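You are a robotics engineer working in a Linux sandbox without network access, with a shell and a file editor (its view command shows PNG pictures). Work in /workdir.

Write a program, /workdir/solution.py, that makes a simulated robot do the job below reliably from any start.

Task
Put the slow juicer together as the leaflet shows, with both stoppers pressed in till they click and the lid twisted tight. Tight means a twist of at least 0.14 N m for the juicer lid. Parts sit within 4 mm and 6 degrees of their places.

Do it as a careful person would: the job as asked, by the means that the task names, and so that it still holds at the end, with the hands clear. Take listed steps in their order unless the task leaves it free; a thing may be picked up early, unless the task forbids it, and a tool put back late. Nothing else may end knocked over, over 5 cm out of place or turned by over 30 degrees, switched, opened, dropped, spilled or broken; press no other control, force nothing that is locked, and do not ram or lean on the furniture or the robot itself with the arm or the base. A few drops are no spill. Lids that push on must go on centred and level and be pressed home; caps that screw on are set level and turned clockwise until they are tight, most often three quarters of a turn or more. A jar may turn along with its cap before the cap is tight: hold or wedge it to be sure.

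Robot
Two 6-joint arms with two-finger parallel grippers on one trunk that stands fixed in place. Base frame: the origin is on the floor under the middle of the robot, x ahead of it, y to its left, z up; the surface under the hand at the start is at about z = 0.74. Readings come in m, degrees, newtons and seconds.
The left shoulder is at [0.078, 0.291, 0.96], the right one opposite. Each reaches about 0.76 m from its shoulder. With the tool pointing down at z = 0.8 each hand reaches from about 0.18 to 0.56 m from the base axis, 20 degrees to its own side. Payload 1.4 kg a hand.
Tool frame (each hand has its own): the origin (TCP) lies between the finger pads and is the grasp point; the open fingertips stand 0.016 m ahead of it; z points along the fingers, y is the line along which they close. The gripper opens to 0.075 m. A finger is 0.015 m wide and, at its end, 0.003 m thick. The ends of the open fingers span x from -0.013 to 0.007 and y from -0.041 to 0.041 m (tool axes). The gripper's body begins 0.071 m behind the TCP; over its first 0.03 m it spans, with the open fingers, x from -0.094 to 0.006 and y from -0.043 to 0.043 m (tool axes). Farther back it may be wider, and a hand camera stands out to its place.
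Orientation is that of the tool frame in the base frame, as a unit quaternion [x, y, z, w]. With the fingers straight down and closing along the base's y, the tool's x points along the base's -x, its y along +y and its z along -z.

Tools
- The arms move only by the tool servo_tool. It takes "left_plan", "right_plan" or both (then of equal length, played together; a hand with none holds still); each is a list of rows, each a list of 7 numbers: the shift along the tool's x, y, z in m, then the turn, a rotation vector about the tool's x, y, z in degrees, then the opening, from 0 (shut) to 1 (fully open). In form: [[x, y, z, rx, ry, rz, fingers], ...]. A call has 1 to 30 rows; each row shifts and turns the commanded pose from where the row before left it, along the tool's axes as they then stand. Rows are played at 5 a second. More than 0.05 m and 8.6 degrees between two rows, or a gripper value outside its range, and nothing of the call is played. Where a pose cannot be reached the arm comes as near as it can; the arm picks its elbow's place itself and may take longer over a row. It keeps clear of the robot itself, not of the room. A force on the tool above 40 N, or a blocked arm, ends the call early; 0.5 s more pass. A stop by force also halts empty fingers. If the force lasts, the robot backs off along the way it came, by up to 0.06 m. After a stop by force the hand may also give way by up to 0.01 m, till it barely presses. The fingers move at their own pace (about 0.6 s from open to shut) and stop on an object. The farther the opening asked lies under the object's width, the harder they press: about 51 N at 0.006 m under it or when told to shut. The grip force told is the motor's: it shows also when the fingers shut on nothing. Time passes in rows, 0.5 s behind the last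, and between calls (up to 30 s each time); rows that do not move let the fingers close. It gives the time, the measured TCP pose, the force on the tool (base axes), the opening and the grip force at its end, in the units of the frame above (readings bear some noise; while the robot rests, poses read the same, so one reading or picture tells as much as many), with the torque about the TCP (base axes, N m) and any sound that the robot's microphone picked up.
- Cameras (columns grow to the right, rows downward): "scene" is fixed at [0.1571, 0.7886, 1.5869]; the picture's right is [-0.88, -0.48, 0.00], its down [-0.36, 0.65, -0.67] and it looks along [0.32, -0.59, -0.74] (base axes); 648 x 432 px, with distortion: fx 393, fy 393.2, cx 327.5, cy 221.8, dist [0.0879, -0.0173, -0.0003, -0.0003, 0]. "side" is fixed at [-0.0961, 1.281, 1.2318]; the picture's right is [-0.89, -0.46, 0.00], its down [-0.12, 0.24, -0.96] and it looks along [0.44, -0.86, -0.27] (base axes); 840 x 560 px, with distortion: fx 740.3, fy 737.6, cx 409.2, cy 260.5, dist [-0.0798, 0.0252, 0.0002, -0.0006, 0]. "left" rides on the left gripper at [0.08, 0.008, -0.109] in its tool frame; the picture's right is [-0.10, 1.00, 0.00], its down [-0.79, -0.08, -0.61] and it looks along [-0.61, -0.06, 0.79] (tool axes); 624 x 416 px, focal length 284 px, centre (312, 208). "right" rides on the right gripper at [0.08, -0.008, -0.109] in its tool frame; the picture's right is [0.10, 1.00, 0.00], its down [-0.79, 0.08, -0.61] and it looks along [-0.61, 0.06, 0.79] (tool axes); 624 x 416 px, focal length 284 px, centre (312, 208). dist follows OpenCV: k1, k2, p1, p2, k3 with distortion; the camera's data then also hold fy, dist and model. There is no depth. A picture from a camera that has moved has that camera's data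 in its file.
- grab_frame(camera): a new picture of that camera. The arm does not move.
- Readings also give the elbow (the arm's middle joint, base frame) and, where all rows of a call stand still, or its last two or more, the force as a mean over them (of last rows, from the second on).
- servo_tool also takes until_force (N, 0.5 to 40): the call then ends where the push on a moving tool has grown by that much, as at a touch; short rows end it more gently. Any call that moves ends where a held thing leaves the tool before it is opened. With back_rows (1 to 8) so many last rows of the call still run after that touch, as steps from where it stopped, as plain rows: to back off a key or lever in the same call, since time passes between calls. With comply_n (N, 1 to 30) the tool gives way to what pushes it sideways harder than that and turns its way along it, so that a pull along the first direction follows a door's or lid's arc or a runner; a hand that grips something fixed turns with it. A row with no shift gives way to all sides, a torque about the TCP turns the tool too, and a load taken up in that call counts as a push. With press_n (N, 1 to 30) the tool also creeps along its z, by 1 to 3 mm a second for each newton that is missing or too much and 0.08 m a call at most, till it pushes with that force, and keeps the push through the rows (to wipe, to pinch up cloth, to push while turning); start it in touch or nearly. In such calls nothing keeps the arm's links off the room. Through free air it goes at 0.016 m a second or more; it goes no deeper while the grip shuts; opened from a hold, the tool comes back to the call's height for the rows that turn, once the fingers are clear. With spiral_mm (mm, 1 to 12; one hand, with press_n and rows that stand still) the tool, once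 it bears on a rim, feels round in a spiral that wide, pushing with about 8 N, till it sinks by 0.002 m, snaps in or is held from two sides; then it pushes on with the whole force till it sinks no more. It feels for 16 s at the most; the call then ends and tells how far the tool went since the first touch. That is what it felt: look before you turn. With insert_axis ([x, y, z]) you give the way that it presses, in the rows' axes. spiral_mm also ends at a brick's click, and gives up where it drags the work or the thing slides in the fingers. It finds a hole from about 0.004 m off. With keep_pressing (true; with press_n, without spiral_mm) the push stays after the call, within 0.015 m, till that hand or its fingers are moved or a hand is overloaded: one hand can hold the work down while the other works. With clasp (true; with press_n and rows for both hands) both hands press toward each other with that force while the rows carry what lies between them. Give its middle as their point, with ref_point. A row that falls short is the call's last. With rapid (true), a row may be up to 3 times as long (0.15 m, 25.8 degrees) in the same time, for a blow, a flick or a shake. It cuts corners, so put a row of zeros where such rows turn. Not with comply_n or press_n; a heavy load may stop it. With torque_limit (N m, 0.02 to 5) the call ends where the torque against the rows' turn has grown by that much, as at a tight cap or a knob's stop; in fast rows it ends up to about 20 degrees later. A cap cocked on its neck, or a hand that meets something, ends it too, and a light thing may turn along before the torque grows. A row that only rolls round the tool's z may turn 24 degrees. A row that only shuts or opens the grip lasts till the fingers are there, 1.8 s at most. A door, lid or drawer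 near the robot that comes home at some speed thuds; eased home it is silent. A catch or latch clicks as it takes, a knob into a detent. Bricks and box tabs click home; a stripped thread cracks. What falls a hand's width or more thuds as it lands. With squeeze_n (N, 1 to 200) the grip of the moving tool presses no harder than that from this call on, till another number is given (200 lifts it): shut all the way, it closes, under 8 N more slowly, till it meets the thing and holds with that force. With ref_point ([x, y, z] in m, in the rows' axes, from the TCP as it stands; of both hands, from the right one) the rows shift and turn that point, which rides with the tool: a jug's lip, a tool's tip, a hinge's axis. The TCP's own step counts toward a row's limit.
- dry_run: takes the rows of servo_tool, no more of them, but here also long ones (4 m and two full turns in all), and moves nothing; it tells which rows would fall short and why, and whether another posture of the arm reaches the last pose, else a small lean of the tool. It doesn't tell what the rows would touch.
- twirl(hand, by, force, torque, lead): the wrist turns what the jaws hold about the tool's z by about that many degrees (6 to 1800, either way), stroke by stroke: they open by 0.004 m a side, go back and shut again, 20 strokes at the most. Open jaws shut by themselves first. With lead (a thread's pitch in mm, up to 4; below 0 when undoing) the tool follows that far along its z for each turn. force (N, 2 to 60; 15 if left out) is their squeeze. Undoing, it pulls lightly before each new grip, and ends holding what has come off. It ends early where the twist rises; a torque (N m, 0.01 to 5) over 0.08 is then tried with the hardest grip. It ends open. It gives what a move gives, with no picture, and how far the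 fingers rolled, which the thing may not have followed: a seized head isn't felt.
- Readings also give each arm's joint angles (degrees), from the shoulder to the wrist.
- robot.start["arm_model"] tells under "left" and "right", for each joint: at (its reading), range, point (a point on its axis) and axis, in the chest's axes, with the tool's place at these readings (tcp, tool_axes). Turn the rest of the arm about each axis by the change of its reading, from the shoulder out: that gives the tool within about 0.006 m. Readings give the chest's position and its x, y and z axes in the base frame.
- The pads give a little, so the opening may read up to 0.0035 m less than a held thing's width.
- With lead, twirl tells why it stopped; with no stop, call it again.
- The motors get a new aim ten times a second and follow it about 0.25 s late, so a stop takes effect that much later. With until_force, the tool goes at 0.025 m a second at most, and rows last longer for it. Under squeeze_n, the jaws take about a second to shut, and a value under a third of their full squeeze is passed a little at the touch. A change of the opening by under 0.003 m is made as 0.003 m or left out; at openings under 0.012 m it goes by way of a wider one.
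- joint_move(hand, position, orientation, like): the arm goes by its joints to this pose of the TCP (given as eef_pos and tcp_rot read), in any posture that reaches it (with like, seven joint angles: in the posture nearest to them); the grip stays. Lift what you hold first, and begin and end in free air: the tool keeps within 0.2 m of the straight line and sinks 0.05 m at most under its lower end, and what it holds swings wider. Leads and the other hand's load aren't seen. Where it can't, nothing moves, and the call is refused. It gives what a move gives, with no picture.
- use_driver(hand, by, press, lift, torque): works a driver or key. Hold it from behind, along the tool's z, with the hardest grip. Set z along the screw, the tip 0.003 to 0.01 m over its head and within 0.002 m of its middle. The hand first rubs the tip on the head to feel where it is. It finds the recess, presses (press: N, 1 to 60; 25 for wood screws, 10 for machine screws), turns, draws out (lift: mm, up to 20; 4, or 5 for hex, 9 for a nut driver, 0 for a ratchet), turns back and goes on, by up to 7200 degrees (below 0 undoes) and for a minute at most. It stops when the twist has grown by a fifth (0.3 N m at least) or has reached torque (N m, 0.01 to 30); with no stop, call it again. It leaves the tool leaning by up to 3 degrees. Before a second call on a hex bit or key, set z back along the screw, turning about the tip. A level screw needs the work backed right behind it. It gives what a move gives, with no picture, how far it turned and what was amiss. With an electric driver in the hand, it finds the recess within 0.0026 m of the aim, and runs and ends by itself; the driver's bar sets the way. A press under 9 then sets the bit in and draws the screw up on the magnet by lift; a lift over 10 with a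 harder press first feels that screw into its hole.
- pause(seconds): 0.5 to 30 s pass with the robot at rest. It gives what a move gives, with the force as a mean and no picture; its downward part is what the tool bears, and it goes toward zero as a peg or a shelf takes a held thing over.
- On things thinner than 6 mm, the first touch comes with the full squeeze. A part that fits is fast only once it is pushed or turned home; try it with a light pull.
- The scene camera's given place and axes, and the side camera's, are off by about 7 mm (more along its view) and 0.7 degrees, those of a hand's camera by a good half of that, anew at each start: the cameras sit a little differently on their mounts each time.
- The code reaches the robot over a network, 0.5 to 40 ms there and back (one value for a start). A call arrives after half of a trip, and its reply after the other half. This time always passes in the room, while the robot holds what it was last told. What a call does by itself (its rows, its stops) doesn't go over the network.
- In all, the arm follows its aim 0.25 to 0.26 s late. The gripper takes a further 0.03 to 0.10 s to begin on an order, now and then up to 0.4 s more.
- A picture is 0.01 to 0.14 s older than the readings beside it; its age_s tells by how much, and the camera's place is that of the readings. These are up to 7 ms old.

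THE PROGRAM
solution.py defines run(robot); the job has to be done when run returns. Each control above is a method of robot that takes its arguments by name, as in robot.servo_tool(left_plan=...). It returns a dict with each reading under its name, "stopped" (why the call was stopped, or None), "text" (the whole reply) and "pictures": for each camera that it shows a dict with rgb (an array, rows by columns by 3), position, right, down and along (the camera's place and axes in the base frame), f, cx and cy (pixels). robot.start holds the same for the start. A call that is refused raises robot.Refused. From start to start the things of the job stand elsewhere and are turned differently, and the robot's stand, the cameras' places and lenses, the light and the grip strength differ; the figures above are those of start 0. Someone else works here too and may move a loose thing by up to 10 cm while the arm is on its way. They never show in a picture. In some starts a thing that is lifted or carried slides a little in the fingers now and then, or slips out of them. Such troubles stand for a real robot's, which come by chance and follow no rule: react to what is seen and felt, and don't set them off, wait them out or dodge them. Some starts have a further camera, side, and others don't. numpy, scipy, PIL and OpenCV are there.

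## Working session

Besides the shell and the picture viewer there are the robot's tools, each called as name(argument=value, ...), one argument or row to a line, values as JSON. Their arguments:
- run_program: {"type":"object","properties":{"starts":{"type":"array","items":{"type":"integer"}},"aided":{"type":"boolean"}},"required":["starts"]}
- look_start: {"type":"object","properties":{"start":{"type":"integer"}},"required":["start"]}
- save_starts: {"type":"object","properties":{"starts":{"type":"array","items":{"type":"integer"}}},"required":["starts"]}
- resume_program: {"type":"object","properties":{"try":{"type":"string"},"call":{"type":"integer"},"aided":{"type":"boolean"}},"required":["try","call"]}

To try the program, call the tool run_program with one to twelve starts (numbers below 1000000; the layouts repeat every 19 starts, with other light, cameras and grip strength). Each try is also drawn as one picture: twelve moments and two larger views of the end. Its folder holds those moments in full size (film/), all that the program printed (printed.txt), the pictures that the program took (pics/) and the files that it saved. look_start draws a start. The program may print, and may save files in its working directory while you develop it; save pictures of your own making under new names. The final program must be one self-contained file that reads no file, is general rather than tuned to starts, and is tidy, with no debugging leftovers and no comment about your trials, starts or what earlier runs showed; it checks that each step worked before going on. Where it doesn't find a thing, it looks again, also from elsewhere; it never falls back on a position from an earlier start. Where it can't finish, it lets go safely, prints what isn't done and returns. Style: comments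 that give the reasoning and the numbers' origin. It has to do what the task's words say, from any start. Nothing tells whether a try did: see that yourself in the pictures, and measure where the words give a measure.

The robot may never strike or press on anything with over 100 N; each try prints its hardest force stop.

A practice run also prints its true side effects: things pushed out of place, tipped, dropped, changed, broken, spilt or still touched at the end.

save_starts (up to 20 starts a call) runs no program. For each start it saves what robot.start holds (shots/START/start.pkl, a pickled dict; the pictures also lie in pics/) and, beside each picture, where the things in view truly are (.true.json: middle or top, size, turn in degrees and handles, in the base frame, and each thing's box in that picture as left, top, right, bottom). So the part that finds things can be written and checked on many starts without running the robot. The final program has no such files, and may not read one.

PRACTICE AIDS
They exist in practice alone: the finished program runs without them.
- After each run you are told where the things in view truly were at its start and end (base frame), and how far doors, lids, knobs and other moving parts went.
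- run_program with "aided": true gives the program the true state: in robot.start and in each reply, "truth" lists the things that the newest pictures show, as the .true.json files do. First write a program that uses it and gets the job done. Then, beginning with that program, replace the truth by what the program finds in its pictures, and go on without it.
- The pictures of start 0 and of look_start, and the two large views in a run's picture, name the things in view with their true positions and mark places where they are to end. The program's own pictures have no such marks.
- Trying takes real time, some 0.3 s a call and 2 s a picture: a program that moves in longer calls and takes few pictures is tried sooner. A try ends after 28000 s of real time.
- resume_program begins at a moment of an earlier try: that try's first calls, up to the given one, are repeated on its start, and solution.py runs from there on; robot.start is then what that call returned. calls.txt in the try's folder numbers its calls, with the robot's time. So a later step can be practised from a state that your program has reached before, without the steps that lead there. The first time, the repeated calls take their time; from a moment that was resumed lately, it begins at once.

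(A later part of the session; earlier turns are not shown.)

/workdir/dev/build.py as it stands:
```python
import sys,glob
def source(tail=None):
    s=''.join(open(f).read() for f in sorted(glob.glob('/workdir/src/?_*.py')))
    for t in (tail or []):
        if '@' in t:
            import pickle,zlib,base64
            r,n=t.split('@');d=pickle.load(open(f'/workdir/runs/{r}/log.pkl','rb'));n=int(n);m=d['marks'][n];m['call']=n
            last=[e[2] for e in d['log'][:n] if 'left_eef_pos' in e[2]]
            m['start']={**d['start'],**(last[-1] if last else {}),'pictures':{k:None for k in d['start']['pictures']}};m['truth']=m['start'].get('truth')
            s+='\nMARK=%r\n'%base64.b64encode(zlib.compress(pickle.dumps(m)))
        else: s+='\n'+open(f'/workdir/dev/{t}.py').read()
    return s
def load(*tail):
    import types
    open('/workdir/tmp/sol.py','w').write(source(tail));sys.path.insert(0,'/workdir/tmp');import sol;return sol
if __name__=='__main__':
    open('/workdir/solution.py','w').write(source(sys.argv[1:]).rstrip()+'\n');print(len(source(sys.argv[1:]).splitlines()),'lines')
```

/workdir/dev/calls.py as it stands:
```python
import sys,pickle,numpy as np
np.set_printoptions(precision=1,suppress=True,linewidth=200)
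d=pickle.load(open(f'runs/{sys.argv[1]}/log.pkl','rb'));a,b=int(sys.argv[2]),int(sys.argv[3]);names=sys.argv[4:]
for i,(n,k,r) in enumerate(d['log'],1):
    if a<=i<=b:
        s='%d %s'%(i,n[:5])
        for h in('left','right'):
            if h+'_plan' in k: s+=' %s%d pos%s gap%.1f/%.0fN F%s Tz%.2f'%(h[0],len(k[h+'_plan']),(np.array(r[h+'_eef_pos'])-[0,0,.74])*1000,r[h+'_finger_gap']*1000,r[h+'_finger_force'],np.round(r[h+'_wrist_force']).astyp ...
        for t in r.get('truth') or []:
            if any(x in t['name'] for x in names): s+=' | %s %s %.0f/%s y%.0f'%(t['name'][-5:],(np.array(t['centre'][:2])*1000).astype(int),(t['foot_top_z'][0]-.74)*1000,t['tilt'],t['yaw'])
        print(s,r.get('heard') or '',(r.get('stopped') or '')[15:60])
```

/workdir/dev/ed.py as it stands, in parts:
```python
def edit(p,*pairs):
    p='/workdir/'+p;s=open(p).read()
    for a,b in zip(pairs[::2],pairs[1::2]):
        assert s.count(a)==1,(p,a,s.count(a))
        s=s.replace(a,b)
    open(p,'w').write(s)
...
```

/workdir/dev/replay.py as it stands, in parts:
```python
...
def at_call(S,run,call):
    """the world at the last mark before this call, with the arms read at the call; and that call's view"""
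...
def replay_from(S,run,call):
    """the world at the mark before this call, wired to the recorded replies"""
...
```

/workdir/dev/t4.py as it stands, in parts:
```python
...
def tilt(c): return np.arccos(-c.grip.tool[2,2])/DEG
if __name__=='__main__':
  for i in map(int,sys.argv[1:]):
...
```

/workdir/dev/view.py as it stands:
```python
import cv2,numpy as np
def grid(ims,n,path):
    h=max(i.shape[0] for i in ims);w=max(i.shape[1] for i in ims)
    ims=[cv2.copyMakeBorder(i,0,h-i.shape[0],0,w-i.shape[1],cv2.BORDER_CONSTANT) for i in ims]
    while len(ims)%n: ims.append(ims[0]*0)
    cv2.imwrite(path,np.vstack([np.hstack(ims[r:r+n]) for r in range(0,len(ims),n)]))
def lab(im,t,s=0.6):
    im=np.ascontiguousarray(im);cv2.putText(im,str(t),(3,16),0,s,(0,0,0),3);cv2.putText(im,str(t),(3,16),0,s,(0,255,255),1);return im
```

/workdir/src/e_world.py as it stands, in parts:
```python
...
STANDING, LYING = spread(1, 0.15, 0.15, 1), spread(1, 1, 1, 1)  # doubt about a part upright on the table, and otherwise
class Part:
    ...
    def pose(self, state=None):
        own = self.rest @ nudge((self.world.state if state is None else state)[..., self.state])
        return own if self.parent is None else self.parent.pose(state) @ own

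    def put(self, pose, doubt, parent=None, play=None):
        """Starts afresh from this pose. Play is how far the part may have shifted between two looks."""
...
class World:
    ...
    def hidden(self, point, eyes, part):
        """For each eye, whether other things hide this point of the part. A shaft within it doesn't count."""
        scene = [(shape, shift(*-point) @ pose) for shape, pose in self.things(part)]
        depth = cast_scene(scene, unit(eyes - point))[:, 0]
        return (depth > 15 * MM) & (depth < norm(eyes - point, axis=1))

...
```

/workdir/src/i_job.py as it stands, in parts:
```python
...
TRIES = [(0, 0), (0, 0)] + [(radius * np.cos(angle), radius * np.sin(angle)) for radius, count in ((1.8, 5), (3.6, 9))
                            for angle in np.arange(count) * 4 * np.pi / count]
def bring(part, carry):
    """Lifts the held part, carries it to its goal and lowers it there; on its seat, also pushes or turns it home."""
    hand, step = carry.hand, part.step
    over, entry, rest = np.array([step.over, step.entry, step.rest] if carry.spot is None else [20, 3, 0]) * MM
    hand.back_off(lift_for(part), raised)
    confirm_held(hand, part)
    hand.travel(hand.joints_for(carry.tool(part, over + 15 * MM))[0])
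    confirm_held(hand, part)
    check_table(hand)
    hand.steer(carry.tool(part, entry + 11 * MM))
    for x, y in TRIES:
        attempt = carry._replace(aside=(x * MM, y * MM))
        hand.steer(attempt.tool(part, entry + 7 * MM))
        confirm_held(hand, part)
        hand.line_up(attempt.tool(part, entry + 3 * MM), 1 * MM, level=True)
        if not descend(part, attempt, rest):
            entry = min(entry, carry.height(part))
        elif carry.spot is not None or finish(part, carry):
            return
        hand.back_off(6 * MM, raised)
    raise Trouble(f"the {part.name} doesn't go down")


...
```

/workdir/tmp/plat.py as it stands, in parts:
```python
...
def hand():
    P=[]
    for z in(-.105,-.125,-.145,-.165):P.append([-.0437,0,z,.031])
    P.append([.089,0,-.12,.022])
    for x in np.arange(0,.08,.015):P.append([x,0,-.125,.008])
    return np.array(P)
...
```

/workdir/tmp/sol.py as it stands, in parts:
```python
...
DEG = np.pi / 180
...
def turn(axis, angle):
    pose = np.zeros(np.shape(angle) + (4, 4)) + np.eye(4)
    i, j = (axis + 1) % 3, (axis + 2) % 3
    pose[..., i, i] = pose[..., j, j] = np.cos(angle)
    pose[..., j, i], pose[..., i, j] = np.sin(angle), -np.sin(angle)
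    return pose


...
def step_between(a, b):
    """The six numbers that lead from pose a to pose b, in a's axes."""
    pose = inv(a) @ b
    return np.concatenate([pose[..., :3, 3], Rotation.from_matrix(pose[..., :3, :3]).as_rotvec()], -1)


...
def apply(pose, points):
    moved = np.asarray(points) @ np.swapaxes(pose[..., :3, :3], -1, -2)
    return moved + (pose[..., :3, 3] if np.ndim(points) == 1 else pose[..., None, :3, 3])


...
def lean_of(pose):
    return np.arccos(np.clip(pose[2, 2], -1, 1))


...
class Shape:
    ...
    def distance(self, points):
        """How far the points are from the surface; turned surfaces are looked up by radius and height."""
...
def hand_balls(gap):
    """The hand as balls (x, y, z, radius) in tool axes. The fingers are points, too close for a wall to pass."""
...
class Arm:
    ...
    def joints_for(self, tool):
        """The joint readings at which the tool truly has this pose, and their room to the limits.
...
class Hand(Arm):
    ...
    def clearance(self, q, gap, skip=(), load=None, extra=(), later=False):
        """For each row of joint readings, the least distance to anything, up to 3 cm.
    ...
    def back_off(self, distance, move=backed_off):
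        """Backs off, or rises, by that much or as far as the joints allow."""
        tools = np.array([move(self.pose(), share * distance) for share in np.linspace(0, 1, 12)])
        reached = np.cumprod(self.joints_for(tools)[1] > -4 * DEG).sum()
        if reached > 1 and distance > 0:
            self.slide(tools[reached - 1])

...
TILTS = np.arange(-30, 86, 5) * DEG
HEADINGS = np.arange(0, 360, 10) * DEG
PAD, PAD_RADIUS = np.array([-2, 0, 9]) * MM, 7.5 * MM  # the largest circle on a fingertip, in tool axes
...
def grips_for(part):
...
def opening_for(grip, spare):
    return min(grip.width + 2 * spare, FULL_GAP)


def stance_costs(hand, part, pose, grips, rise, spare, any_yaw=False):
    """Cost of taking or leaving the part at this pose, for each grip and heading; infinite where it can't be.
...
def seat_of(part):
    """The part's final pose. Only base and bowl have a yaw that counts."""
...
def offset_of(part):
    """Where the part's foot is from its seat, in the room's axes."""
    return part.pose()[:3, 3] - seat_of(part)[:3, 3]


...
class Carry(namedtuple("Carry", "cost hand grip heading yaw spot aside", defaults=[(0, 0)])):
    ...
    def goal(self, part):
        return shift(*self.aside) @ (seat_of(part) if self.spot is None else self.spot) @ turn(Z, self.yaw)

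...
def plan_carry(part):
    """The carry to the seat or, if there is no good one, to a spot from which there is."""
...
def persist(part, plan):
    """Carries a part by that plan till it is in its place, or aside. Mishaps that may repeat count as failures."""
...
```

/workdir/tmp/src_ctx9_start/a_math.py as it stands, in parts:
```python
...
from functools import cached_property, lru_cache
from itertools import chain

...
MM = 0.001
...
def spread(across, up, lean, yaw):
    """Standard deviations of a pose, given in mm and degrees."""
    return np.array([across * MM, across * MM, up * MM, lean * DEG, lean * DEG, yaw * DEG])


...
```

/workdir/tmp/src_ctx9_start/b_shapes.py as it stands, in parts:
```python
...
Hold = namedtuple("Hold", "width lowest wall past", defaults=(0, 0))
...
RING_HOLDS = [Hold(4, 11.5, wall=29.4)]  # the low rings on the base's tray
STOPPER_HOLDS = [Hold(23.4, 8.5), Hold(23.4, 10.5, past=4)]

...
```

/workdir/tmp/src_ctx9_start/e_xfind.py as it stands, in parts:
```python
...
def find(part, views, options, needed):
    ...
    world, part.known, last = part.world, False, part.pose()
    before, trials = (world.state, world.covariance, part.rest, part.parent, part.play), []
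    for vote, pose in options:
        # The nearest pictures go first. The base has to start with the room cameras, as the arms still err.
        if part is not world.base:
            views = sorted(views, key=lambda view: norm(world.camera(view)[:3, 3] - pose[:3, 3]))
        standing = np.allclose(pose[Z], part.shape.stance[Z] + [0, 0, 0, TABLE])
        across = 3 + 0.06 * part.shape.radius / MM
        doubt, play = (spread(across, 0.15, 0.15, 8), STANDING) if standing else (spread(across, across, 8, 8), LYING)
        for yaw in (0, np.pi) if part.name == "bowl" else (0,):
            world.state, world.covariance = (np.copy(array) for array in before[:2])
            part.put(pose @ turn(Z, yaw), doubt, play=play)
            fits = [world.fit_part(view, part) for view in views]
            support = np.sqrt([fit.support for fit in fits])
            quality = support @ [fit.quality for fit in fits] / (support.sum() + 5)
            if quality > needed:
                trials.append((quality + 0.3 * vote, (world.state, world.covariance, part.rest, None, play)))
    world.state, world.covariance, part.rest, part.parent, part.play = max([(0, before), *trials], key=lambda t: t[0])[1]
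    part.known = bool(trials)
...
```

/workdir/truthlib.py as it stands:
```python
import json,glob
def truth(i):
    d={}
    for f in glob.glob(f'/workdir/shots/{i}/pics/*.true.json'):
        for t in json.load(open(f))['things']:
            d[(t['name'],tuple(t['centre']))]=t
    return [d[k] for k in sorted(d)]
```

```bash
cd /workdir/dev; export OMP_NUM_THREADS=1; python3 - <<'E'
from ed import *
edit('src/a_math.py','from itertools import chain','from itertools import chain, product')
edit('src/e_xfind.py',
'''        doubt, play = (spread(across, 0.15, 0.15, 8), STANDING) if standing else (spread(across, across, 8, 8), LYING)
        for yaw in (0, np.pi) if part.name == "bowl" else (0,):
''','''        # Off the table top the lean is in doubt. A poor first picture can mislead a wide search, so a narrow one too.
        doubts = [spread(across, 0.15, 0.15, 8)] if standing else [spread(across, across, lean, 8) for lean in (1, 8)]
        play = STANDING if standing else LYING
        for doubt, yaw in product(doubts, (0, np.pi) if part.name == "bowl" else (0,)):
''')
edit('src/b_shapes.py','STOPPER_HOLDS = [Hold(23.4, 8.5), Hold(23.4, 10.5, past=4)]',
 'STOPPER_HOLDS = [Hold(23.4, 9.5), Hold(23.4, 10.5, past=4)]  # 3 mm over the collar, which would take the push')
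edit('src/i_job.py',
'''    for x, y in TRIES:
        attempt''','''    pushes = 0
    for x, y in TRIES:
        attempt''',
'''            return
        hand.back_off(6 * MM, raised)
    raise Trouble''','''            return
        else:
            pushes += 1
        hand.back_off(6 * MM, raised)
        if pushes == 3:  # then the grip is more likely at fault than the place
            break
    raise Trouble''')
E
grep -c "finished [0-9]* False" ../runs/03[12]*/trace.txt ../runs/028*/trace.txt | tr '\n' ' '; cd ..; python3 dev/build.py aid rec trace; cd dev; (timeout 550 python3 t4.py 0 2 4 5 7 8 > ../tmp/o1.txt 2>&1 &  timeout 550 python3 t4.py 11 12 14 16 17 18 > ../tmp/o2.txt 2>&1; wait); cat ../tmp/o1.txt ../tmp/o2.txt
```

```text
../runs/031_start58/trace.txt:0 ../runs/031_start64/trace.txt:0 ../runs/031_start66/trace.txt:0 ../runs/031_start67/trace.txt:0 ../runs/031_start69/trace.txt:0 ../runs/031_start72/trace.txt:0 ../runs/032_start70/trace.txt:0 ../runs/032_start73/trace.txt:9 ../runs/032_start74/trace.txt:0 ../runs/032_start77/trace.txt:0 ../runs/032_start85/trace.txt:0 ../runs/032_start91/trace.txt:0 ../runs/028_start38/trace.txt:0 ../runs/028_start41/trace.txt:0 ../runs/028_start42/trace.txt:0 ../runs/028_start44/trace.txt:0 ../runs/028_start46/trace.txt:0 ../runs/028_start49/trace.txt:0 2210 lines
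0 27s  pulpcup:l35/1 juicecu:r45/1 sieve:r50/1 bowl:l35/4 seal:l30/3 cage:l40/3 screen:l40/4 auger:l50/4 pulpsto:l30/1 juicest:r50/2 lid:l70/4 hopper:r25/6>l45/3 pusher:l60/2
2 23s  pulpcup:r55/4 juicecu:r30/1 sieve:r25/1 bowl:l20/2 seal:r30/5 cage:l25/3 screen:l25/4 auger:l45/3 pulpsto:r40/2 juicest:r20/2 lid:r50/3 hopper:r35/2 pusher:r45/1
4 23s  pulpcup:l35/1 juicecu:r20/1 sieve:r25/1 bowl:l25/2 seal:r30/3 cage:l35/2 screen:l35/4 auger:r55/3 pulpsto:l30/1 juicest:r25/1 lid:r55/4 hopper:r45/3 pusher:l55/2
5 75s  pulpcup:l5/3 juicecu:r25/7>l25/4 sieve:l30/1 bowl:l30/5 seal:r15/9>l25/3 cage:l25/3 screen:l25/4 auger:l50/3 pulpsto:l25/1 juicest:l30/4 lid:l45/3 hopper:r55/4 pusher:r25/4>l50/1
7 17s  pulpcup:l40/1 juicecu:r30/1 sieve:r30/1 bowl:l30/3 seal:l30/3 cage:l35/3 screen:l40/4 auger:l55/3 pulpsto:l30/1 juicest:r35/1 lid:l65/4 hopper:r60/5 pusher:l60/2
8 29s  pulpcup:l20/1 juicecu:r40/1 sieve:l30/1 bowl:l20/2 seal:l10/9>l25/3 cage:r35/2 screen:l30/4 auger:r50/3 pulpsto:l20/6 juicest:r20/4 lid:l50/3 hopper:r40/2 pusher:l50/1
11 23s  pulpcup:l35/1 juicecu:r35/1 sieve:r25/1 bowl:l20/2 seal:l25/3 cage:l30/3 screen:l35/4 auger:l50/3 pulpsto:l35/1 juicest:r30/1 lid:l60/3 hopper:r50/3 pusher:l55/2
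12 25s  pulpcup:l50/7 juicecu:r40/1 sieve:r40/1 bowl:l25/2 seal:l30/3 cage:l35/2 screen:l40/4 auger:l55/3 pulpsto:l40/1 juicest:l40/1 lid:l60/4 hopper:r35/6>l45/3 pusher:l55/2
14 32s  pulpcup:l20/1 juicecu:r30/1 sieve:l25/1 bowl:l40/6>l20/2 seal:r30/3 cage:l25/2 screen:l30/4 auger:l40/3 pulpsto:l30/1 juicest:r30/1 lid:l65/4 hopper:r45/3 pusher:l50/1
16 27s  pulpcup:r65/2 juicecu:l50/2 sieve:l25/1 bowl:l30/2 seal:l30/3 cage:l35/3 screen:l35/4 auger:l55/3 pulpsto:l50/2 juicest:l30/1 lid:l60/4 hopper:r25/5>l45/2 pusher:l55/2
17 24s  pulpcup:l30/1 juicecu:r35/1 sieve:r25/1 bowl:l35/6>l30/3 seal:r30/3 cage:r35/3 screen:l40/4 auger:r45/3 pulpsto:r35/1 juicest:r30/1 lid:r50/3 hopper:r40/2 pusher:r50/1
18 25s  pulpcup:l20/1 juicecu:r30/2 sieve:r55/3 bowl:l20/3 seal:r20/8>l25/3 cage:l35/3 screen:l30/4 auger:l50/3 pulpsto:l30/1 juicest:l50/2 lid:l55/3 hopper:r55/4 pusher:l50/1
```

run_program(
  starts=[96,108,113,98,101,105],
  aided=true,
)

```text
start 96: the program ran to its end; ended at 406 s after 261 calls; force stops 0; side effects: jc base is still touched; picture: runs/033_start96/film.png
truly, at the start (base frame, m): juicer base middle [0.55, 0.101, 0.818], turned 5.0 degrees; juice cup middle [0.422, -0.285, 0.783], turned -109.0 degrees; pulp cup middle [0.383, 0.234, 0.783], turned 15.0 degrees; cup sieve middle [0.35, 0.155, 0.752], turned -90.0 degrees; juicer bowl middle [0.602, 0.351, 0.769], turned -140.0 degrees; shaft seal middle [0.329, -0.094, 0.744], turned -48.0 degrees; wiper cage middle [0.407, 0.432, 0.773], turned -82.0 degrees; juicing screen middle [0.414, 0.619, 0.779], turned 107.0 degrees; auger middle [0.42, -0.039, 0.784], turned -65.0 degrees; hopper middle [0.631, -0.296, 0.762], turned 136.0 degrees; pusher middle [0.418, -0.127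, 0.788], turned -78.0 degrees; spout stopper middle [0.351, 0.094, 0.75], turned -50.0 degrees; spout stopper middle [0.336, -0.148, 0.75], turned 129.0 degrees; juicer lid middle [0.622, -0.065, 0.792], turned -91.0 degrees
truly, at the end (base frame, m): juicer base middle [0.49, 0.106, 0.818], turned 6.0 degrees; juice cup middle [0.721, 0.085, 0.767], turned -89.0 degrees; pulp cup middle [0.392, 0.095, 0.795], turned 2.0 degrees; cup sieve middle [0.51, -0.165, 0.752], turned -140.0 degrees; juicer bowl middle [0.602, 0.351, 0.769], turned -140.0 degrees; shaft seal middle [0.329, -0.094, 0.744], turned -48.0 degrees; wiper cage middle [0.407, 0.432, 0.773], turned -82.0 degrees; juicing screen middle [0.414, 0.619, 0.779], turned 107.0 degrees; auger middle [0.42, -0.039, 0.784], turned -65.0 degrees; hopper middle [0.631, -0.296, 0.762], turned 136.0 degrees; pusher middle [0.418, -0.127, 0.788], turned -78.0 degrees; spout stopper middle [0.328, 0.053, 0.75], turned -51.0 degrees; spout stopper middle [0.336, -0.148, 0.75], turned 129.0 degrees; juicer lid middle [0.622, -0.065, 0.792], turned -91.0 degrees; juicer leaflet middle [0.827, -0.168, 0.873], turned -89.0 degrees
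Giving up, as the juice cup doesn't get into its place. Not done: juice cup, sieve, bowl, seal, cage, screen, auger, pulp stopper, juice stopper, lid, hopper, pusher
(cag+) sie? pulsto? <pulled 132 [505.2 108.> pulcup x x x x x x x juicup? [260 the left hand finds no free way] [260 the juice cup doesn't get into its place]
OFF juice cup[128.9 -45.  -28. ] t88 y0; sieve[-107.  -271.6  -84. ] t0 y0; bowl[ 137.  232. -125.] t0 y-146 | calls 260 real 687 cpu 136

start 108: the program ran to its end; ended at 813 s after 621 calls; force stops 0; side effects: none; picture: runs/033_start108/film.png
truly, at the start (base frame, m): juicer base middle [0.57, -0.01, 0.818], turned -90.0 degrees; juice cup middle [0.473, -0.426, 0.783], turned -97.0 degrees; pulp cup middle [0.355, 0.111, 0.783], turned -87.0 degrees; cup sieve middle [0.427, -0.126, 0.752], turned -100.0 degrees; juicer bowl middle [0.807, 0.211, 0.769], turned 78.0 degrees; shaft seal middle [0.684, -0.133, 0.744], turned -140.0 degrees; wiper cage middle [0.482, 0.232, 0.773], turned 115.0 degrees; juicing screen middle [0.406, 0.391, 0.779], turned 70.0 degrees; auger middle [0.354, -0.284, 0.784], turned -87.0 degrees; hopper middle [0.63, -0.432, 0.762], turned 108.0 degrees; pusher middle [0.387, -0.418, 0.788], turned -179.0 degrees; spout stopper middle [0.336, -0.122, 0.75], turned -151.0 degrees; spout stopper middle [0.359, 0.018, 0.75], turned 104.0 degrees; juicer lid middle [0.527, -0.26, 0.792], turned -170.0 degrees
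truly, at the end (base frame, m): juicer base middle [0.549, -0.041, 0.818], turned -93.0 degrees; juice cup middle [0.544, -0.138, 0.795], turned -30.0 degrees; pulp cup middle [0.556, 0.056, 0.795], turned -110.0 degrees; cup sieve middle [0.544, -0.137, 0.836], turned -93.0 degrees; juicer bowl middle [0.55, -0.04, 0.894], turned -95.0 degrees; wiper cage middle [0.549, -0.04, 0.902], turned 85.0 degrees; juicing screen middle [0.55, -0.041, 0.908], turned 19.0 degrees; auger middle [0.549, -0.041, 0.922], turned -89.0 degrees; hopper middle [0.55, -0.039, 1.027], turned 152.0 degrees; pusher middle [0.55, -0.039, 1.019], turned -163.0 degrees; spout stopper middle [0.556, 0.04, 0.896], turned -136.0 degrees; spout stopper middle [0.543, -0.12, 0.896], turned 59.0 degrees; juicer lid middle [0.55, -0.04, 0.967], turned 26.0 degrees
<pulled 70 [548.1 -36.> pulcup juicup sie bow? bow sea? sea [298 a part has slipped out of the fingers] <sought 314 cage at[481.> cag scr aug pulsto juisto lid hop pus
OFF stopper[-1.4  2.8  0. ] t0 y0 | calls 621 real 1396 cpu 145

start 113: the program ran to its end; ended at 691 s after 541 calls; force stops 0; side effects: none; picture: runs/033_start113/film.png
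truly, at the start (base frame, m): juicer base middle [0.512, 0.089, 0.818], turned -84.0 degrees; juice cup middle [0.249, -0.386, 0.783], turned 127.0 degrees; pulp cup middle [0.267, 0.166, 0.783], turned -101.0 degrees; cup sieve middle [0.234, -0.077, 0.752], turned 87.0 degrees; juicer bowl middle [0.494, 0.364, 0.769], turned 58.0 degrees; shaft seal middle [0.324, -0.345, 0.744], turned 54.0 degrees; wiper cage middle [0.306, 0.292, 0.773], turned 135.0 degrees; juicing screen middle [0.321, 0.055, 0.779], turned 177.0 degrees; auger middle [0.354, -0.057, 0.784], turned -173.0 degrees; hopper middle [0.475, -0.418, 0.762], turned 153.0 degrees; pusher middle [0.35, -0.167, 0.788], turned 102.0 degrees; spout stopper middle [0.41, -0.122, 0.75], turned 14.0 degrees; spout stopper middle [0.221, -0.213, 0.75], turned -45.0 degrees; juicer lid middle [0.474, -0.244, 0.792], turned -89.0 degrees
truly, at the end (base frame, m): juicer base middle [0.512, 0.089, 0.818], turned -84.0 degrees; juice cup middle [0.523, -0.007, 0.795], turned -106.0 degrees; pulp cup middle [0.501, 0.187, 0.795], turned -124.0 degrees; cup sieve middle [0.523, -0.007, 0.836], turned 45.0 degrees; juicer bowl middle [0.511, 0.09, 0.894], turned -85.0 degrees; wiper cage middle [0.511, 0.09, 0.902], turned 94.0 degrees; juicing screen middle [0.512, 0.089, 0.908], turned -177.0 degrees; auger middle [0.512, 0.089, 0.921], turned -138.0 degrees; hopper middle [0.512, 0.091, 1.027], turned -144.0 degrees; pusher middle [0.511, 0.091, 1.019], turned 140.0 degrees; spout stopper middle [0.504, 0.17, 0.896], turned 58.0 degrees; spout stopper middle [0.519, 0.011, 0.896], turned 70.0 degrees; juicer lid middle [0.511, 0.09, 0.967], turned 116.0 degrees
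pulcup juicup sie bow sea? sea cag scr aug pulsto x juisto lid hop pus
all seated | calls 541 real 1264 cpu 112

start 98: the program ran to its end; ended at 779 s after 577 calls; force stops 0; side effects: none; picture: runs/033_start98/film.png
truly, at the start (base frame, m): juicer base middle [0.591, 0.053, 0.818], turned 81.0 degrees; juice cup middle [0.537, -0.389, 0.783], turned 9.0 degrees; pulp cup middle [0.363, 0.409, 0.783], turned 143.0 degrees; cup sieve middle [0.365, 0.072, 0.752], turned 155.0 degrees; juicer bowl middle [0.635, 0.39, 0.769], turned 83.0 degrees; shaft seal middle [0.396, 0.172, 0.744], turned 93.0 degrees; wiper cage middle [0.472, 0.267, 0.773], turned 1.0 degrees; juicing screen middle [0.488, 0.419, 0.779], turned -59.0 degrees; auger middle [0.411, -0.051, 0.784], turned -10.0 degrees; hopper middle [0.674, -0.428, 0.762], turned 18.0 degrees; pusher middle [0.482, -0.238, 0.788], turned -87.0 degrees; spout stopper middle [0.457, 0.132, 0.75], turned 123.0 degrees; spout stopper middle [0.37, -0.132, 0.75], turned 34.0 degrees; juicer lid middle [0.655, -0.259, 0.792], turned 88.0 degrees
truly, at the end (base frame, m): juicer base middle [0.569, 0.057, 0.818], turned 92.0 degrees; juice cup middle [0.566, 0.154, 0.795], turned 53.0 degrees; pulp cup middle [0.573, -0.042, 0.795], turned 105.0 degrees; cup sieve middle [0.566, 0.154, 0.836], turned 158.0 degrees; juicer bowl middle [0.569, 0.057, 0.894], turned 91.0 degrees; wiper cage middle [0.569, 0.057, 0.902], turned -88.0 degrees; juicing screen middle [0.57, 0.057, 0.908], turned -89.0 degrees; auger middle [0.569, 0.057, 0.922], turned -23.0 degrees; hopper middle [0.569, 0.058, 1.027], turned 64.0 degrees; pusher middle [0.569, 0.058, 1.019], turned -64.0 degrees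; spout stopper middle [0.567, 0.137, 0.896], turned 134.0 degrees; spout stopper middle [0.571, -0.023, 0.896], turned 47.0 degrees; juicer lid middle [0.569, 0.057, 0.967], turned -115.0 degrees
<pulled 69 [567.3 59.1]> pulcup juicup? juicup sie bow sea cag scr aug pulsto juisto lid hop pus
all seated | calls 577 real 1354 cpu 133

start 101: the program ran to its end; ended at 698 s after 544 calls; force stops 0; side effects: none; picture: runs/033_start101/film.png
truly, at the start (base frame, m): juicer base middle [0.576, 0.033, 0.818], turned -91.0 degrees; juice cup middle [0.443, -0.534, 0.783], turned -170.0 degrees; pulp cup middle [0.36, 0.111, 0.783], turned -91.0 degrees; cup sieve middle [0.315, -0.059, 0.752], turned -167.0 degrees; juicer bowl middle [0.642, 0.364, 0.769], turned 32.0 degrees; shaft seal middle [0.324, 0.234, 0.744], turned 161.0 degrees; wiper cage middle [0.421, 0.222, 0.773], turned -91.0 degrees; juicing screen middle [0.385, 0.356, 0.779], turned -26.0 degrees; auger middle [0.43, -0.047, 0.784], turned -174.0 degrees; hopper middle [0.658, -0.494, 0.762], turned -163.0 degrees; pusher middle [0.348, -0.333, 0.788], turned -80.0 degrees; spout stopper middle [0.394, 0.045, 0.75], turned 42.0 degrees; spout stopper middle [0.407, -0.367, 0.75], turned -1.0 degrees; juicer lid middle [0.563, -0.188, 0.792], turned -93.0 degrees
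truly, at the end (base frame, m): juicer base middle [0.565, 0.052, 0.818], turned -87.0 degrees; juice cup middle [0.57, -0.045, 0.795], turned -87.0 degrees; pulp cup middle [0.561, 0.15, 0.795], turned -108.0 degrees; cup sieve middle [0.57, -0.045, 0.836], turned -165.0 degrees; juicer bowl middle [0.565, 0.053, 0.894], turned -88.0 degrees; wiper cage middle [0.565, 0.052, 0.902], turned -89.0 degrees; juicing screen middle [0.566, 0.052, 0.908], turned -50.0 degrees; auger middle [0.565, 0.052, 0.921], turned 160.0 degrees; hopper middle [0.566, 0.053, 1.027], turned -123.0 degrees; pusher middle [0.565, 0.052, 1.019], turned -37.0 degrees; spout stopper middle [0.563, 0.133, 0.896], turned 73.0 degrees; spout stopper middle [0.567, -0.027, 0.896], turned -23.0 degrees; juicer lid middle [0.565, 0.053, 0.967], turned 98.0 degrees
<pulled 68 [567.8 54.> pulcup juicup sie bow sea cag scr aug pulsto juisto lid hop pus
all seated | calls 544 real 1284 cpu 103

start 105: the program ran to its end; ended at 819 s after 658 calls; force stops 0; side effects: none; picture: runs/033_start105/film.png
truly, at the start (base frame, m): juicer base middle [0.549, 0.17, 0.818], turned 5.0 degrees; juice cup middle [0.407, -0.197, 0.783], turned -62.0 degrees; pulp cup middle [0.318, 0.246, 0.783], turned -34.0 degrees; cup sieve middle [0.344, 0.061, 0.752], turned -75.0 degrees; juicer bowl middle [0.53, 0.393, 0.769], turned -171.0 degrees; shaft seal middle [0.366, -0.106, 0.744], turned 148.0 degrees; wiper cage middle [0.331, 0.37, 0.773], turned 70.0 degrees; juicing screen middle [0.335, 0.601, 0.779], turned -145.0 degrees; auger middle [0.405, -0.358, 0.784], turned -77.0 degrees; hopper middle [0.548, -0.307, 0.762], turned -163.0 degrees; pusher middle [0.374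, -0.03, 0.788], turned -5.0 degrees; spout stopper middle [0.555, 0.052, 0.75], turned -156.0 degrees; spout stopper middle [0.476, 0.017, 0.75], turned 45.0 degrees; juicer lid middle [0.533, -0.142, 0.792], turned 14.0 degrees
truly, at the end (base frame, m): juicer base middle [0.514, 0.177, 0.818], turned 3.0 degrees; juice cup middle [0.612, 0.182, 0.795], turned -40.0 degrees; pulp cup middle [0.416, 0.171, 0.795], turned -41.0 degrees; cup sieve middle [0.614, 0.181, 0.836], turned -44.0 degrees; juicer bowl middle [0.514, 0.177, 0.894], turned 2.0 degrees; wiper cage middle [0.515, 0.177, 0.902], turned 1.0 degrees; juicing screen middle [0.514, 0.177, 0.908], turned 146.0 degrees; auger middle [0.514, 0.177, 0.921], turned -4.0 degrees; hopper middle [0.515, 0.177, 1.027], turned -99.0 degrees; pusher middle [0.515, 0.176, 1.019], turned 18.0 degrees; spout stopper middle [0.434, 0.175, 0.896], turned -174.0 degrees; spout stopper middle [0.594, 0.179, 0.896], turned 77.0 degrees; juicer lid middle [0.514, 0.177, 0.967], turned -125.0 degrees
(jui-) <pulled 76 [509.7 176.9]> (jui-) (jui-) pulcup (jui-) juicup [148 the sieve isn't where it was] (sie-) <sought 167 sieve at[296.> (cag-) sie bow? bow sea cag scr aug? aug pulsto juisto lid hop? hop pus
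all seated | calls 658 real 1393 cpu 147
```

```bash
cd /workdir; awk '/draw side/{f=1} f' runs/033_start96/trace.txt | awk '/pulled/{g=1} g' | cut -c1-170 | head -70
```

```text
  pulled 132 [505.2 108. ] 3 over-14 [[0.513, 0.102, 0.818], 3.0]
== 132 pulp cup left tilt30 cost1.2 
    look 135 q0.62 n130 j1 L1  at[375. 242.   0.] err[-1  2 -1] foot0 tilt0 gap74.8
    look 139 q0.59 n152 j2 L1  at[375. 242.   0.] err[-1  2 -1] foot0 tilt0 gap74.8
    look 142 q0.60 n170 j3 L1  at[375. 242.   0.] err[-1  2 -2] foot0 tilt0 gap74.8
    held 146 q0.68 n129 j0 L1  at[373. 243.  40.] err[-1  2 -1] foot39 tilt0 gap54.7
    held 148 q0.56 n99 j2 L1  off[-0.3  0.5 18.6] lean0 err[-1  0  0] foot31 tilt1 gap54.7
    held 153 q0.50 n88 j1 L1  off[-1.1  0.1  9.9] lean0 err[ 0  0 -1] foot22 tilt1 gap54.7
    held 157 q0.48 n80 j0 L1  off[ 0.8 -1.  -0.5] lean0 err[-1  0 -1] foot12 tilt1 gap54.7
  descend 157 True aside [0. 0.] F [-2.  1.  3.]
    seen 161 q0.67 n104 j0 L1  off[ 0.7 -0.6 -0.5] lean0 err[-1  0 -1] foot12 tilt0
  moved 161 pulp cup True
== 161 juice cup left tilt65 cost5.6 
    look 163 q0.61 n48 j5 L1  at[ 412. -281.    0.] err[-3 -2 -1] foot0 tilt0 gap74.8
    look 167 q0.56 n66 j3 L1  at[ 412. -281.    0.] err[-3 -2 -1] foot0 tilt0 gap74.8
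    look 170 q0.45 n92 j2 L1  at[ 412. -281.    0.] err[-3 -2 -1] foot0 tilt0 gap74.8
    held 174 q0.44 n81 j1 L1  at[ 410. -280.   37.] err[-3 -2  0] foot35 tilt0 gap56.1
    held 177 q0.66 n80 j4 L1  off[ 6.1  2.9 22.1] lean2 err[5 1 2] foot30 tilt2 gap56.1
    held 182 q0.68 n81 j1 L1  off[ 4.6  0.6 11.8] lean1 err[2 1 0] foot22 tilt1 gap56.1
    held 189 q0.64 n81 j1 L1  off[11.3 -3.5  4.8] lean5 err[ 0 -1 -1] foot15 tilt5 gap55.8
  descend 189 False aside [0. 0.] F [8. 2. 4.]
    held 192 q0.63 n81 j0 L1  off[9.9 5.1 5.7] lean4 err[ 0 -1 -2] foot15 tilt5 gap55.8
    held 199 q0.61 n81 j0 L1  off[ 9.1 -0.4  5. ] lean5 err[-3 -3 -2] foot15 tilt6 gap55.8
  descend 199 False aside [0. 0.] F [10.  5.  5.]
    held 202 q0.62 n81 j0 L1  off[13.1  7.   6.8] lean7 err[ 0 -2 -2] foot15 tilt7 gap55.8
    held 209 q0.63 n81 j1 L1  off[12.2  0.1  4.7] lean7 err[-4 -4 -5] foot15 tilt8 gap55.8
  descend 209 False aside [1.8 0. ] F [12.  8.  9.]
    held 212 q0.61 n80 j2 L1  off[15.5  5.4  8.4] lean9 err[-5 -4 -3] foot16 tilt10 gap55.8
    held 218 q0.58 n80 j5 L1  off[19.9  1.8 10.4] lean11 err[-5 -4 -5] foot18 tilt13 gap55.8
  descend 218 False aside [-1.5  1.1] F [17.  6.  8.]
    held 221 q0.61 n81 j1 L1  off[20.4  4.8 10.8] lean12 err[-5 -4 -4] foot18 tilt13 gap55.8
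    held 227 q0.60 n80 j9 L1  off[21.3 -1.  10.2] lean14 err[-8 -7 -8] foot20 tilt16 gap55.8
  descend 227 False aside [ 0.6 -1.7] F [18.  9. 12.]
    held 230 q0.57 n81 j10 L1  off[25.2  4.6 13. ] lean14 err[-6 -4 -6] foot19 tilt16 gap55.8
    held 238 q0.56 n80 j12 L1  off[18.3 -1.8 11.7] lean15 err[-14  -5 -10] foot21 tilt17 gap55.8
  descend 238 False aside [0.6 1.7] F [21.  5. 14.]
    held 241 q0.60 n81 j1 L1  off[19.4  2.9 12.3] lean16 err[-14  -6  -9] foot21 tilt18 gap55.8
    held 246 q0.58 n81 j5 L1  off[16.8 -3.7  9.6] lean15 err[-15  -8 -11] foot21 tilt17 gap55.8
  descend 246 False aside [-1.5 -1.1] F [15. 12. 20.]
    held 249 q0.59 n81 j1 L1  off[16.4 -1.1  9.4] lean14 err[-15  -7  -9] foot20 tilt16 gap55.8
    held 256 q0.63 n64 j6 L1  off[12.4 -5.5 -1.6] lean11 err[-13  -5 -11] foot13 tilt13 gap55.8
  descend 256 True aside [3.6 0. ] F [18.  6. 19.]
    seen 260 q0.38 n59 j12 L1  off[ 9.2 -5.4  3.4] lean13 err[-133   21   29] foot-14 tilt88
  moved 260 juice cup False
== 260 juice cup left tilt27 cost6.5 
  !! 260 take NoWay the left hand finds no free way
== 260 juice cup left tilt24 cost6.8 
  !! 260 take NoWay the left hand finds no free way
== 260 juice cup left tilt44 cost7.1 
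  !! 260 take NoWay the left hand finds no free way
== 260 juice cup left tilt40 cost6.6 
  !! 260 take NoWay the left hand finds no free way
== 260 juice cup left tilt32 cost6.0 
  !! 260 take NoWay the left hand finds no free way
== 260 juice cup left tilt34 cost6.7 
  !! 260 take NoWay the left hand finds no free way
== 260 juice cup left tilt27 cost6.8 
  !! 260 take NoWay the left hand finds no free way
== 260 juice cup left tilt37 cost6.4 
  !! 260 take NoWay the left hand finds no free way
== 260 juice cup left tilt34 cost6.1 
  !! 260 take NoWay the left hand finds no free way
== 260 juice cup left tilt29 cost6.6 
  !! 260 take NoWay the left hand finds no free way
== 260 juice cup left tilt45 cost7.5 
  !! 260 take NoWay the left hand finds no free way
  !! 260 persist Trouble the juice cup doesn't get into its place
```

```bash
cd /workdir; python3 dev/calls.py 033_start96 175 200 "juice cup" base | cut -c1-190; cat dev/pics.py; python3 dev/pics.py 033_start96 "[177,182,189]" 3 "(0,624,0,416,0.9)"; ls runs/033_start96/film runs/033_start96/pics | tail -30 | tr '\n' ' '
```

```text
175 servo l20 pos[578.9  -3.8 247.2] gap56.1/16N F[-5  1 -2] Tz-0.01 |  base [513 102] 0/0 y3 | e cup [574  -3] 151/15 y-126  
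176 servo l20 pos[611.5 112.6 110.8] gap56.1/16N F[-1  1  0] Tz-0.02 |  base [513 102] 0/0 y3 | e cup [611 109] 30/2 y-126  
177 grab_ |  base [513 102] 0/0 y3 | e cup [611 109] 30/2 y-126  
178 grab_ |  base [513 102] 0/0 y3 | e cup [611 109] 30/2 y-126  
179 grab_ |  base [513 102] 0/0 y3 | e cup [611 109] 30/2 y-126  
180 servo l3 pos[611.9 111.6 106.3] gap56.1/16N F[1 2 1] Tz-0.07 |  base [513 102] 0/0 y3 | e cup [612 108] 27/1 y-125  
181 servo l3 pos[612.6 110.1 102.1] gap56.1/16N F[7 3 2] Tz-0.18 |  base [513 102] 0/0 y3 | e cup [613 107] 22/1 y-125  
182 grab_ |  base [513 102] 0/0 y3 | e cup [613 107] 22/1 y-125  
183 servo l3 pos[613.3 109.2  98.7] gap56.1/17N F[-2  3  3] Tz-0.19 |  base [513 102] 0/0 y3 | e cup [615 107] 19/2 y-125  
184 servo l3 pos[613.2 108.6  99.5] gap56.1/16N F[9 3 4] Tz-0.14 |  base [513 102] 0/0 y3 | e cup [616 106] 19/3 y-125  
185 servo l3 pos[612.7 108.8  98.3] gap56.1/17N F[1 1 2] Tz-0.09 |  base [513 102] 0/0 y3 | e cup [617 107] 18/3 y-125  
186 servo l3 pos[612.1 107.6  96.8] gap55.8/16N F[7 3 6] Tz-0.22 |  base [513 102] 0/0 y3 | e cup [618 107] 17/4 y-125  
187 servo l3 pos[612.  108.1  94. ] gap55.8/16N F[2 1 4] Tz-0.12 |  base [513 102] 0/0 y3 | e cup [618 107] 15/4 y-125  
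188 servo l18 pos[612.6 107.   94.4] gap55.8/16N F[8 2 4] Tz-0.31 |  base [513 102] 0/0 y3 | e cup [619 106] 15/5 y-125  
189 grab_ |  base [513 102] 0/0 y3 | e cup [619 106] 15/5 y-125  
190 servo l3 pos[613.5 106.7  99. ] gap55.8/16N F[11  0  0] Tz-0.02 |  base [513 102] 0/0 y3 | e cup [623 107] 15/8 y-125  
191 servo l3 pos[612.  111.7  96.6] gap55.8/17N F[ 1  1 -1] Tz-0.10 |  base [513 102] 0/0 y3 | e cup [618 112] 15/5 y-125  
192 grab_ |  base [513 102] 0/0 y3 | e cup [618 112] 15/5 y-125  
193 servo l3 pos[611.4 110.5  96.8] gap55.8/16N F[11  3  2] Tz-0.17 |  base [513 102] 0/0 y3 | e cup [618 111] 15/5 y-125  
194 servo l3 pos[610.6 109.6  96.9] gap55.8/16N F[5 3 0] Tz-0.19 |  base [513 102] 0/0 y3 | e cup [619 111] 15/5 y-124  
195 servo l3 pos[610.3 109.6  96.8] gap55.8/16N F[5 2 2] Tz-0.14 |  base [513 102] 0/0 y3 | e cup [620 112] 15/6 y-124  
196 servo l3 pos[610.  109.1  96.5] gap55.8/16N F[7 4 4] Tz-0.21 |  base [513 102] 0/0 y3 | e cup [620 111] 15/6 y-124  
197 servo l3 pos[609.6 107.9  95.7] gap55.8/17N F[5 5 6] Tz-0.26 |  base [513 102] 0/0 y3 | e cup [620 111] 16/6 y-124  
198 servo l18 pos[609.9 107.7  95.5] gap55.8/16N F[10  5  5] Tz-0.23 |  base [513 102] 0/0 y3 | e cup [620 110] 15/6 y-124  
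199 grab_ |  base [513 102] 0/0 y3 | e cup [620 110] 15/6 y-124  
200 servo l4 pos[612.9 110.2 102.8] gap55.8/17N F[7 4 1] Tz-0.23 |  base [513 102] 0/0 y3 | e cup [627 114] 17/12 y-122  
import sys,pickle,cv2,numpy as np;sys.path.insert(0,'dev')
from view import *
d=pickle.load(open(f'runs/{sys.argv[1]}/log.pkl','rb'));ims=[]
crop=eval(sys.argv[4]) if len(sys.argv)>4 else (0,624,0,416,1)
for i,(n,k,r) in enumerate(d['log'],1):
    if r['pictures'] and i in eval(sys.argv[2]):
        for c,p in r['pictures'].items():
            im=cv2.imdecode(p['rgb'],1)[:,:,::-1]
            if c in('left','right'): im=im[crop[2]:crop[3],crop[0]:crop[1]][::-1,::-1]
            ims.append(lab(cv2.resize(im,None,fx=crop[4],fy=crop[4],interpolation=cv2.INTER_CUBIC),f'{i} {c}'))
grid(ims,int(sys.argv[3]),'tmp/a.png');print(len(ims))
3
216_left.json 216_left.png 223_left.json 223_left.png 227_left.json 227_left.png 234_left.json 234_left.png 237_left.json 237_left.png 244_left.json 244_left.png 247_left.json 247_left.png 254_left.json 254_left.png 257_left.json 257_left.png 266_left.json 266_left.png 269_left.json 269_left.png 274_left.json 274_left.png 278_left.json 278_left.png 285_left.json 285_left.png 289_left.json 289_left.png 
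```

View /workdir/tmp/a.png

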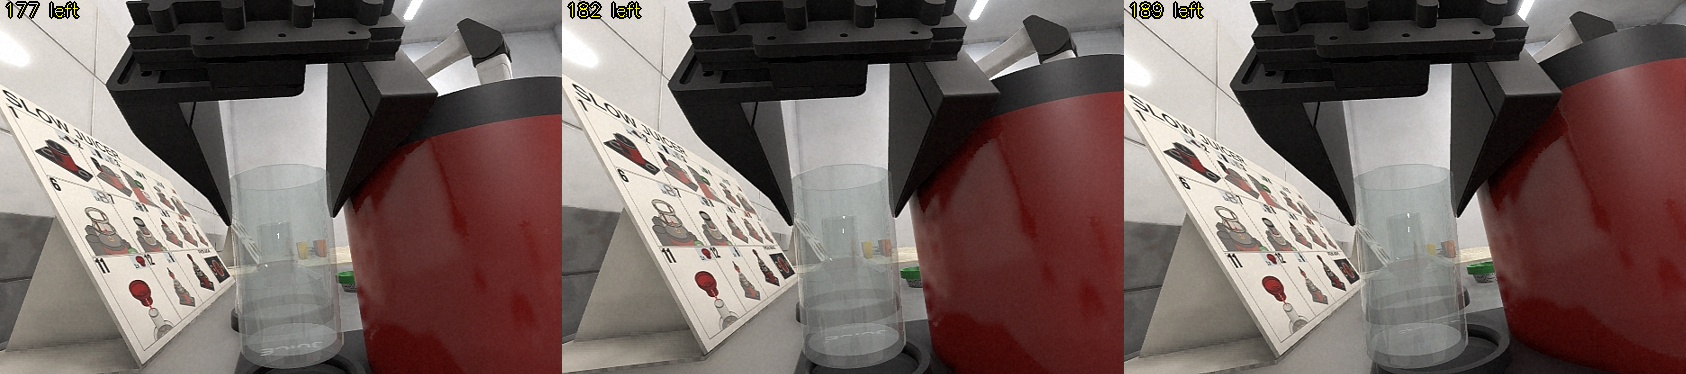

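```bash
cd /workdir/dev; export OMP_NUM_THREADS=1; cat > t39.py <<'E'
from t4 import *
def table(W,p,pose,rise,spare):
    g=grips_for(p);n=len(TILTS)
    for hand in W.arms:
        c=stance_costs(hand,p,pose,g,rise,spare)
        for b in range(0,len(g),n):
            cc=c[b:b+n]+np.array([[x.cost] for x in g[b:b+n]])
            if np.isfinite(cc).any():
                k,h=np.unravel_index(cc.argmin(),cc.shape);T=pose@turn(Z,HEADINGS[h])@g[b+k].tool;q,room=hand.joints_for(T[None])
                gap=hand.clearance(q,opening_for(g[b+k],spare),skip=[p],later=True)[0]
                bl=W.hidden(apply(pose,apply(g[b+k].tool,PAD)*[0,0,1]),(T@hand.mount)[None,:3,3],p)[0]
                print(' ',hand.name,'hold',b//n,'w%.0f'%(g[b].width*1000),'cost %.1f own %.1f n%d tilt %.0f head %d gap %.1f room %.0f blind %d'%(cc.min(),g[b+k].cost,np.isfinite(cc).sum(),TILTS[k]/DEG,h*10,gap*1000,room[0]/DEG,bl))
if __name__=='__main__':
    W,v,d=at_call(S,'033_start96',162)
    p=W.parts['juice cup'];c=plan_carry(p);print(c.cost,tilt(c),c.heading/DEG,c.yaw/DEG,c.grip.width)
    T=c.goal(p)@turn(Z,c.heading)@c.grip.tool;q,room=c.hand.joints_for(T[None])
    print('gap',[c.hand.clearance(q,w,skip=[p],later=True)[0]*1000 for w in(.0565,.0665)])
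    for n in('juice cup','sieve','bowl','seal','cage','screen','auger','pulp stopper','juice stopper'):
        p=W.parts[n]
        if n in('juice cup','sieve','juice stopper'): print(n);table(W,p,seat_of(p),(p.step.over+15)*MM,5*MM)
        p.put(seat_of(p),STANDING)
E
timeout 500 python3 t39.py
```

```text
5.590795926928387 65.0 290.0 340.0 0.0565
gap [np.float64(6.000000052154064), np.float64(1.0000000474974513)]
juice cup
  left hold 0 w56 cost 4.3 own 0.0 n8 tilt 25 head 350 gap 6.7 room 12 blind 1
  left hold 1 w3 cost 6.8 own 1.0 n7 tilt 30 head 350 gap 4.0 room 20 blind 1
  left hold 2 w3 cost 3.7 own 1.0 n20 tilt 30 head 330 gap 9.6 room 23 blind 0
  left hold 3 w56 cost 6.1 own 2.0 n11 tilt 30 head 0 gap 7.7 room 24 blind 1
  left hold 4 w3 cost 7.1 own 3.2 n12 tilt 45 head 30 gap 2.0 room 9 blind 0
  left hold 5 w3 cost 4.4 own 3.1 n46 tilt 35 head 330 gap 9.5 room 36 blind 0
  left hold 6 w56 cost 8.0 own 4.0 n14 tilt 30 head 350 gap 6.9 room 26 blind 1
  right hold 4 w3 cost 6.3 own 3.6 n4 tilt 55 head 40 gap 3.0 room 13 blind 0
sieve
  left hold 0 w58 cost 0.9 own 0.0 n15 tilt 30 head 350 gap 5.7 room 23 blind 0
  left hold 1 w58 cost 1.9 own 1.0 n19 tilt 30 head 350 gap 6.3 room 25 blind 0
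juice stopper
  left hold 0 w23 cost 3.1 own 1.3 n10 tilt 70 head 270 gap 5.0 room 18 blind 0
  left hold 1 w23 cost 4.5 own 2.3 n11 tilt 70 head 270 gap 4.0 room 18 blind 0
```

```bash
cd /workdir/dev; export OMP_NUM_THREADS=1; cat > t40.py <<'E'
from t4 import *
import sol
W,R,p=replay_from(S,'033_start96',162)
h=W.arms[0];old=sol.Hand.play
class Stop(Exception): pass
def play(s,*a,**k):
    old(s,*a,**k)
    if R.n>=176:
        B=hand_balls(round(s.gap,3));P=apply(s.pose(),B[:,:3]);d=W.base.shape.distance(apply(inv(W.base.pose()),P))-B[:,3];i=d.argmin()
        print(R.n,'gap %.1f'%(d[i]*1000),(B[i]*1000).round(),'in base',(apply(inv(W.base.pose()),P[i])*1000).round(),'F',s.force.round(),'off',(offset_of(p)*1000).round(1),'lean%.1f'%(lean_of(p.pose())/DEG),'aim-read',((s.aim-s.reading)[:3,3]*1000).round(1),'rot',(step_between(s.reading,s.aim)[3:]/DEG).round(1))
    if R.n>193: raise Stop
sol.Hand.play=play
try: persist(p,plan_carry)
except Stop: pass
E
timeout 500 python3 t40.py
```

```text
176 gap 11.5 [ -3. -38. -20.   0.] in base [ 65.  27. 117.] F [-1.  1.  0.] off [ 7.7  3.3 21.1] lean1.4 aim-read [-6.1 -2.8 -2.5] rot [ 1.  -0.3 -1.2]
180 gap 10.0 [ -3. -38. -20.   0.] in base [ 64.  27. 114.] F [1. 2. 1.] off [ 5.8  1.9 17.6] lean1.2 aim-read [-4.3 -2.  -2.9] rot [ 0.6  0.2 -1.2]
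181 gap 10.0 [  6. -39. -20.   0.] in base [ 64.  28. 100.] F [7. 3. 2.] off [ 6.8  0.1 13.3] lean1.5 aim-read [-7.4 -1.7 -4.4] rot [ 0.8  0.5 -1.3]
183 gap 8.5 [ -3. -38. -20.   0.] in base [ 64.  25. 104.] F [-2.  3.  3.] off [ 6.  -0.4  8.3] lean2.0 aim-read [-8.4 -1.7 -5.2] rot [ 1.2  0.7 -1.7]
184 gap 8.0 [-12. -36. -20.   0.] in base [ 65.  20. 112.] F [9. 3. 4.] off [ 6.6 -1.1  9. ] lean2.6 aim-read [-10.4  -1.2  -7.1] rot [ 1.4  0.8 -2.3]
185 gap 7.5 [-12. -36. -20.   0.] in base [ 64.  21. 111.] F [1. 1. 2.] off [ 6.7 -1.   7.8] lean3.1 aim-read [-12.   -1.1  -7.5] rot [ 1.5  0.9 -2.8]
186 gap 6.0 [-29. -37. -34.   0.] in base [ 61.  25. 130.] F [7. 3. 6.] off [ 6.7 -2.6  6.2] lean3.6 aim-read [-13.1   0.2 -10.8] rot [ 2.   1.3 -3. ]
187 gap 6.5 [-12. -36. -20.   0.] in base [ 63.  20. 106.] F [2. 1. 4.] off [ 6.5 -2.4  3.5] lean3.6 aim-read [-13.   -0.4 -12.6] rot [ 1.8  1.5 -3. ]
188 gap 6.5 [-18. -40. -34.   0.] in base [ 59.  30. 116.] F [8. 2. 4.] off [ 7.9 -3.7  3.9] lean4.3 aim-read [-13.6   0.7 -13. ] rot [ 1.9  1.8 -3.6]
190 gap 7.0 [-29. -37. -34.   0.] in base [ 62.  25. 129.] F [11. -0.  0.] off [16.4 -3.5  9.1] lean8.0 aim-read [-11.8  -0.9  -5.7] rot [ 1.8  0.1 -3. ]
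191 gap 8.5 [-29. -37. -34.   0.] in base [ 62.  27. 131.] F [ 1.  1. -1.] off [10.   4.8  6.6] lean4.2 aim-read [-16.   -4.4  -3.7] rot [ 2.9 -0.9 -3.4]
193 gap 7.5 [-29. -37. -34.   0.] in base [ 62.  27. 130.] F [11.  3.  2.] off [9.6 3.3 5.9] lean4.4 aim-read [-17.6  -5.2  -5. ] rot [ 2.9 -0.5 -3.6]
194 gap 6.0 [-29. -37. -34.   0.] in base [ 60.  26. 129.] F [ 5.  3. -0.] off [9.5 2.5 5.8] lean5.0 aim-read [-19.2  -5.6  -5.1] rot [ 3.4 -0.4 -4. ]
```

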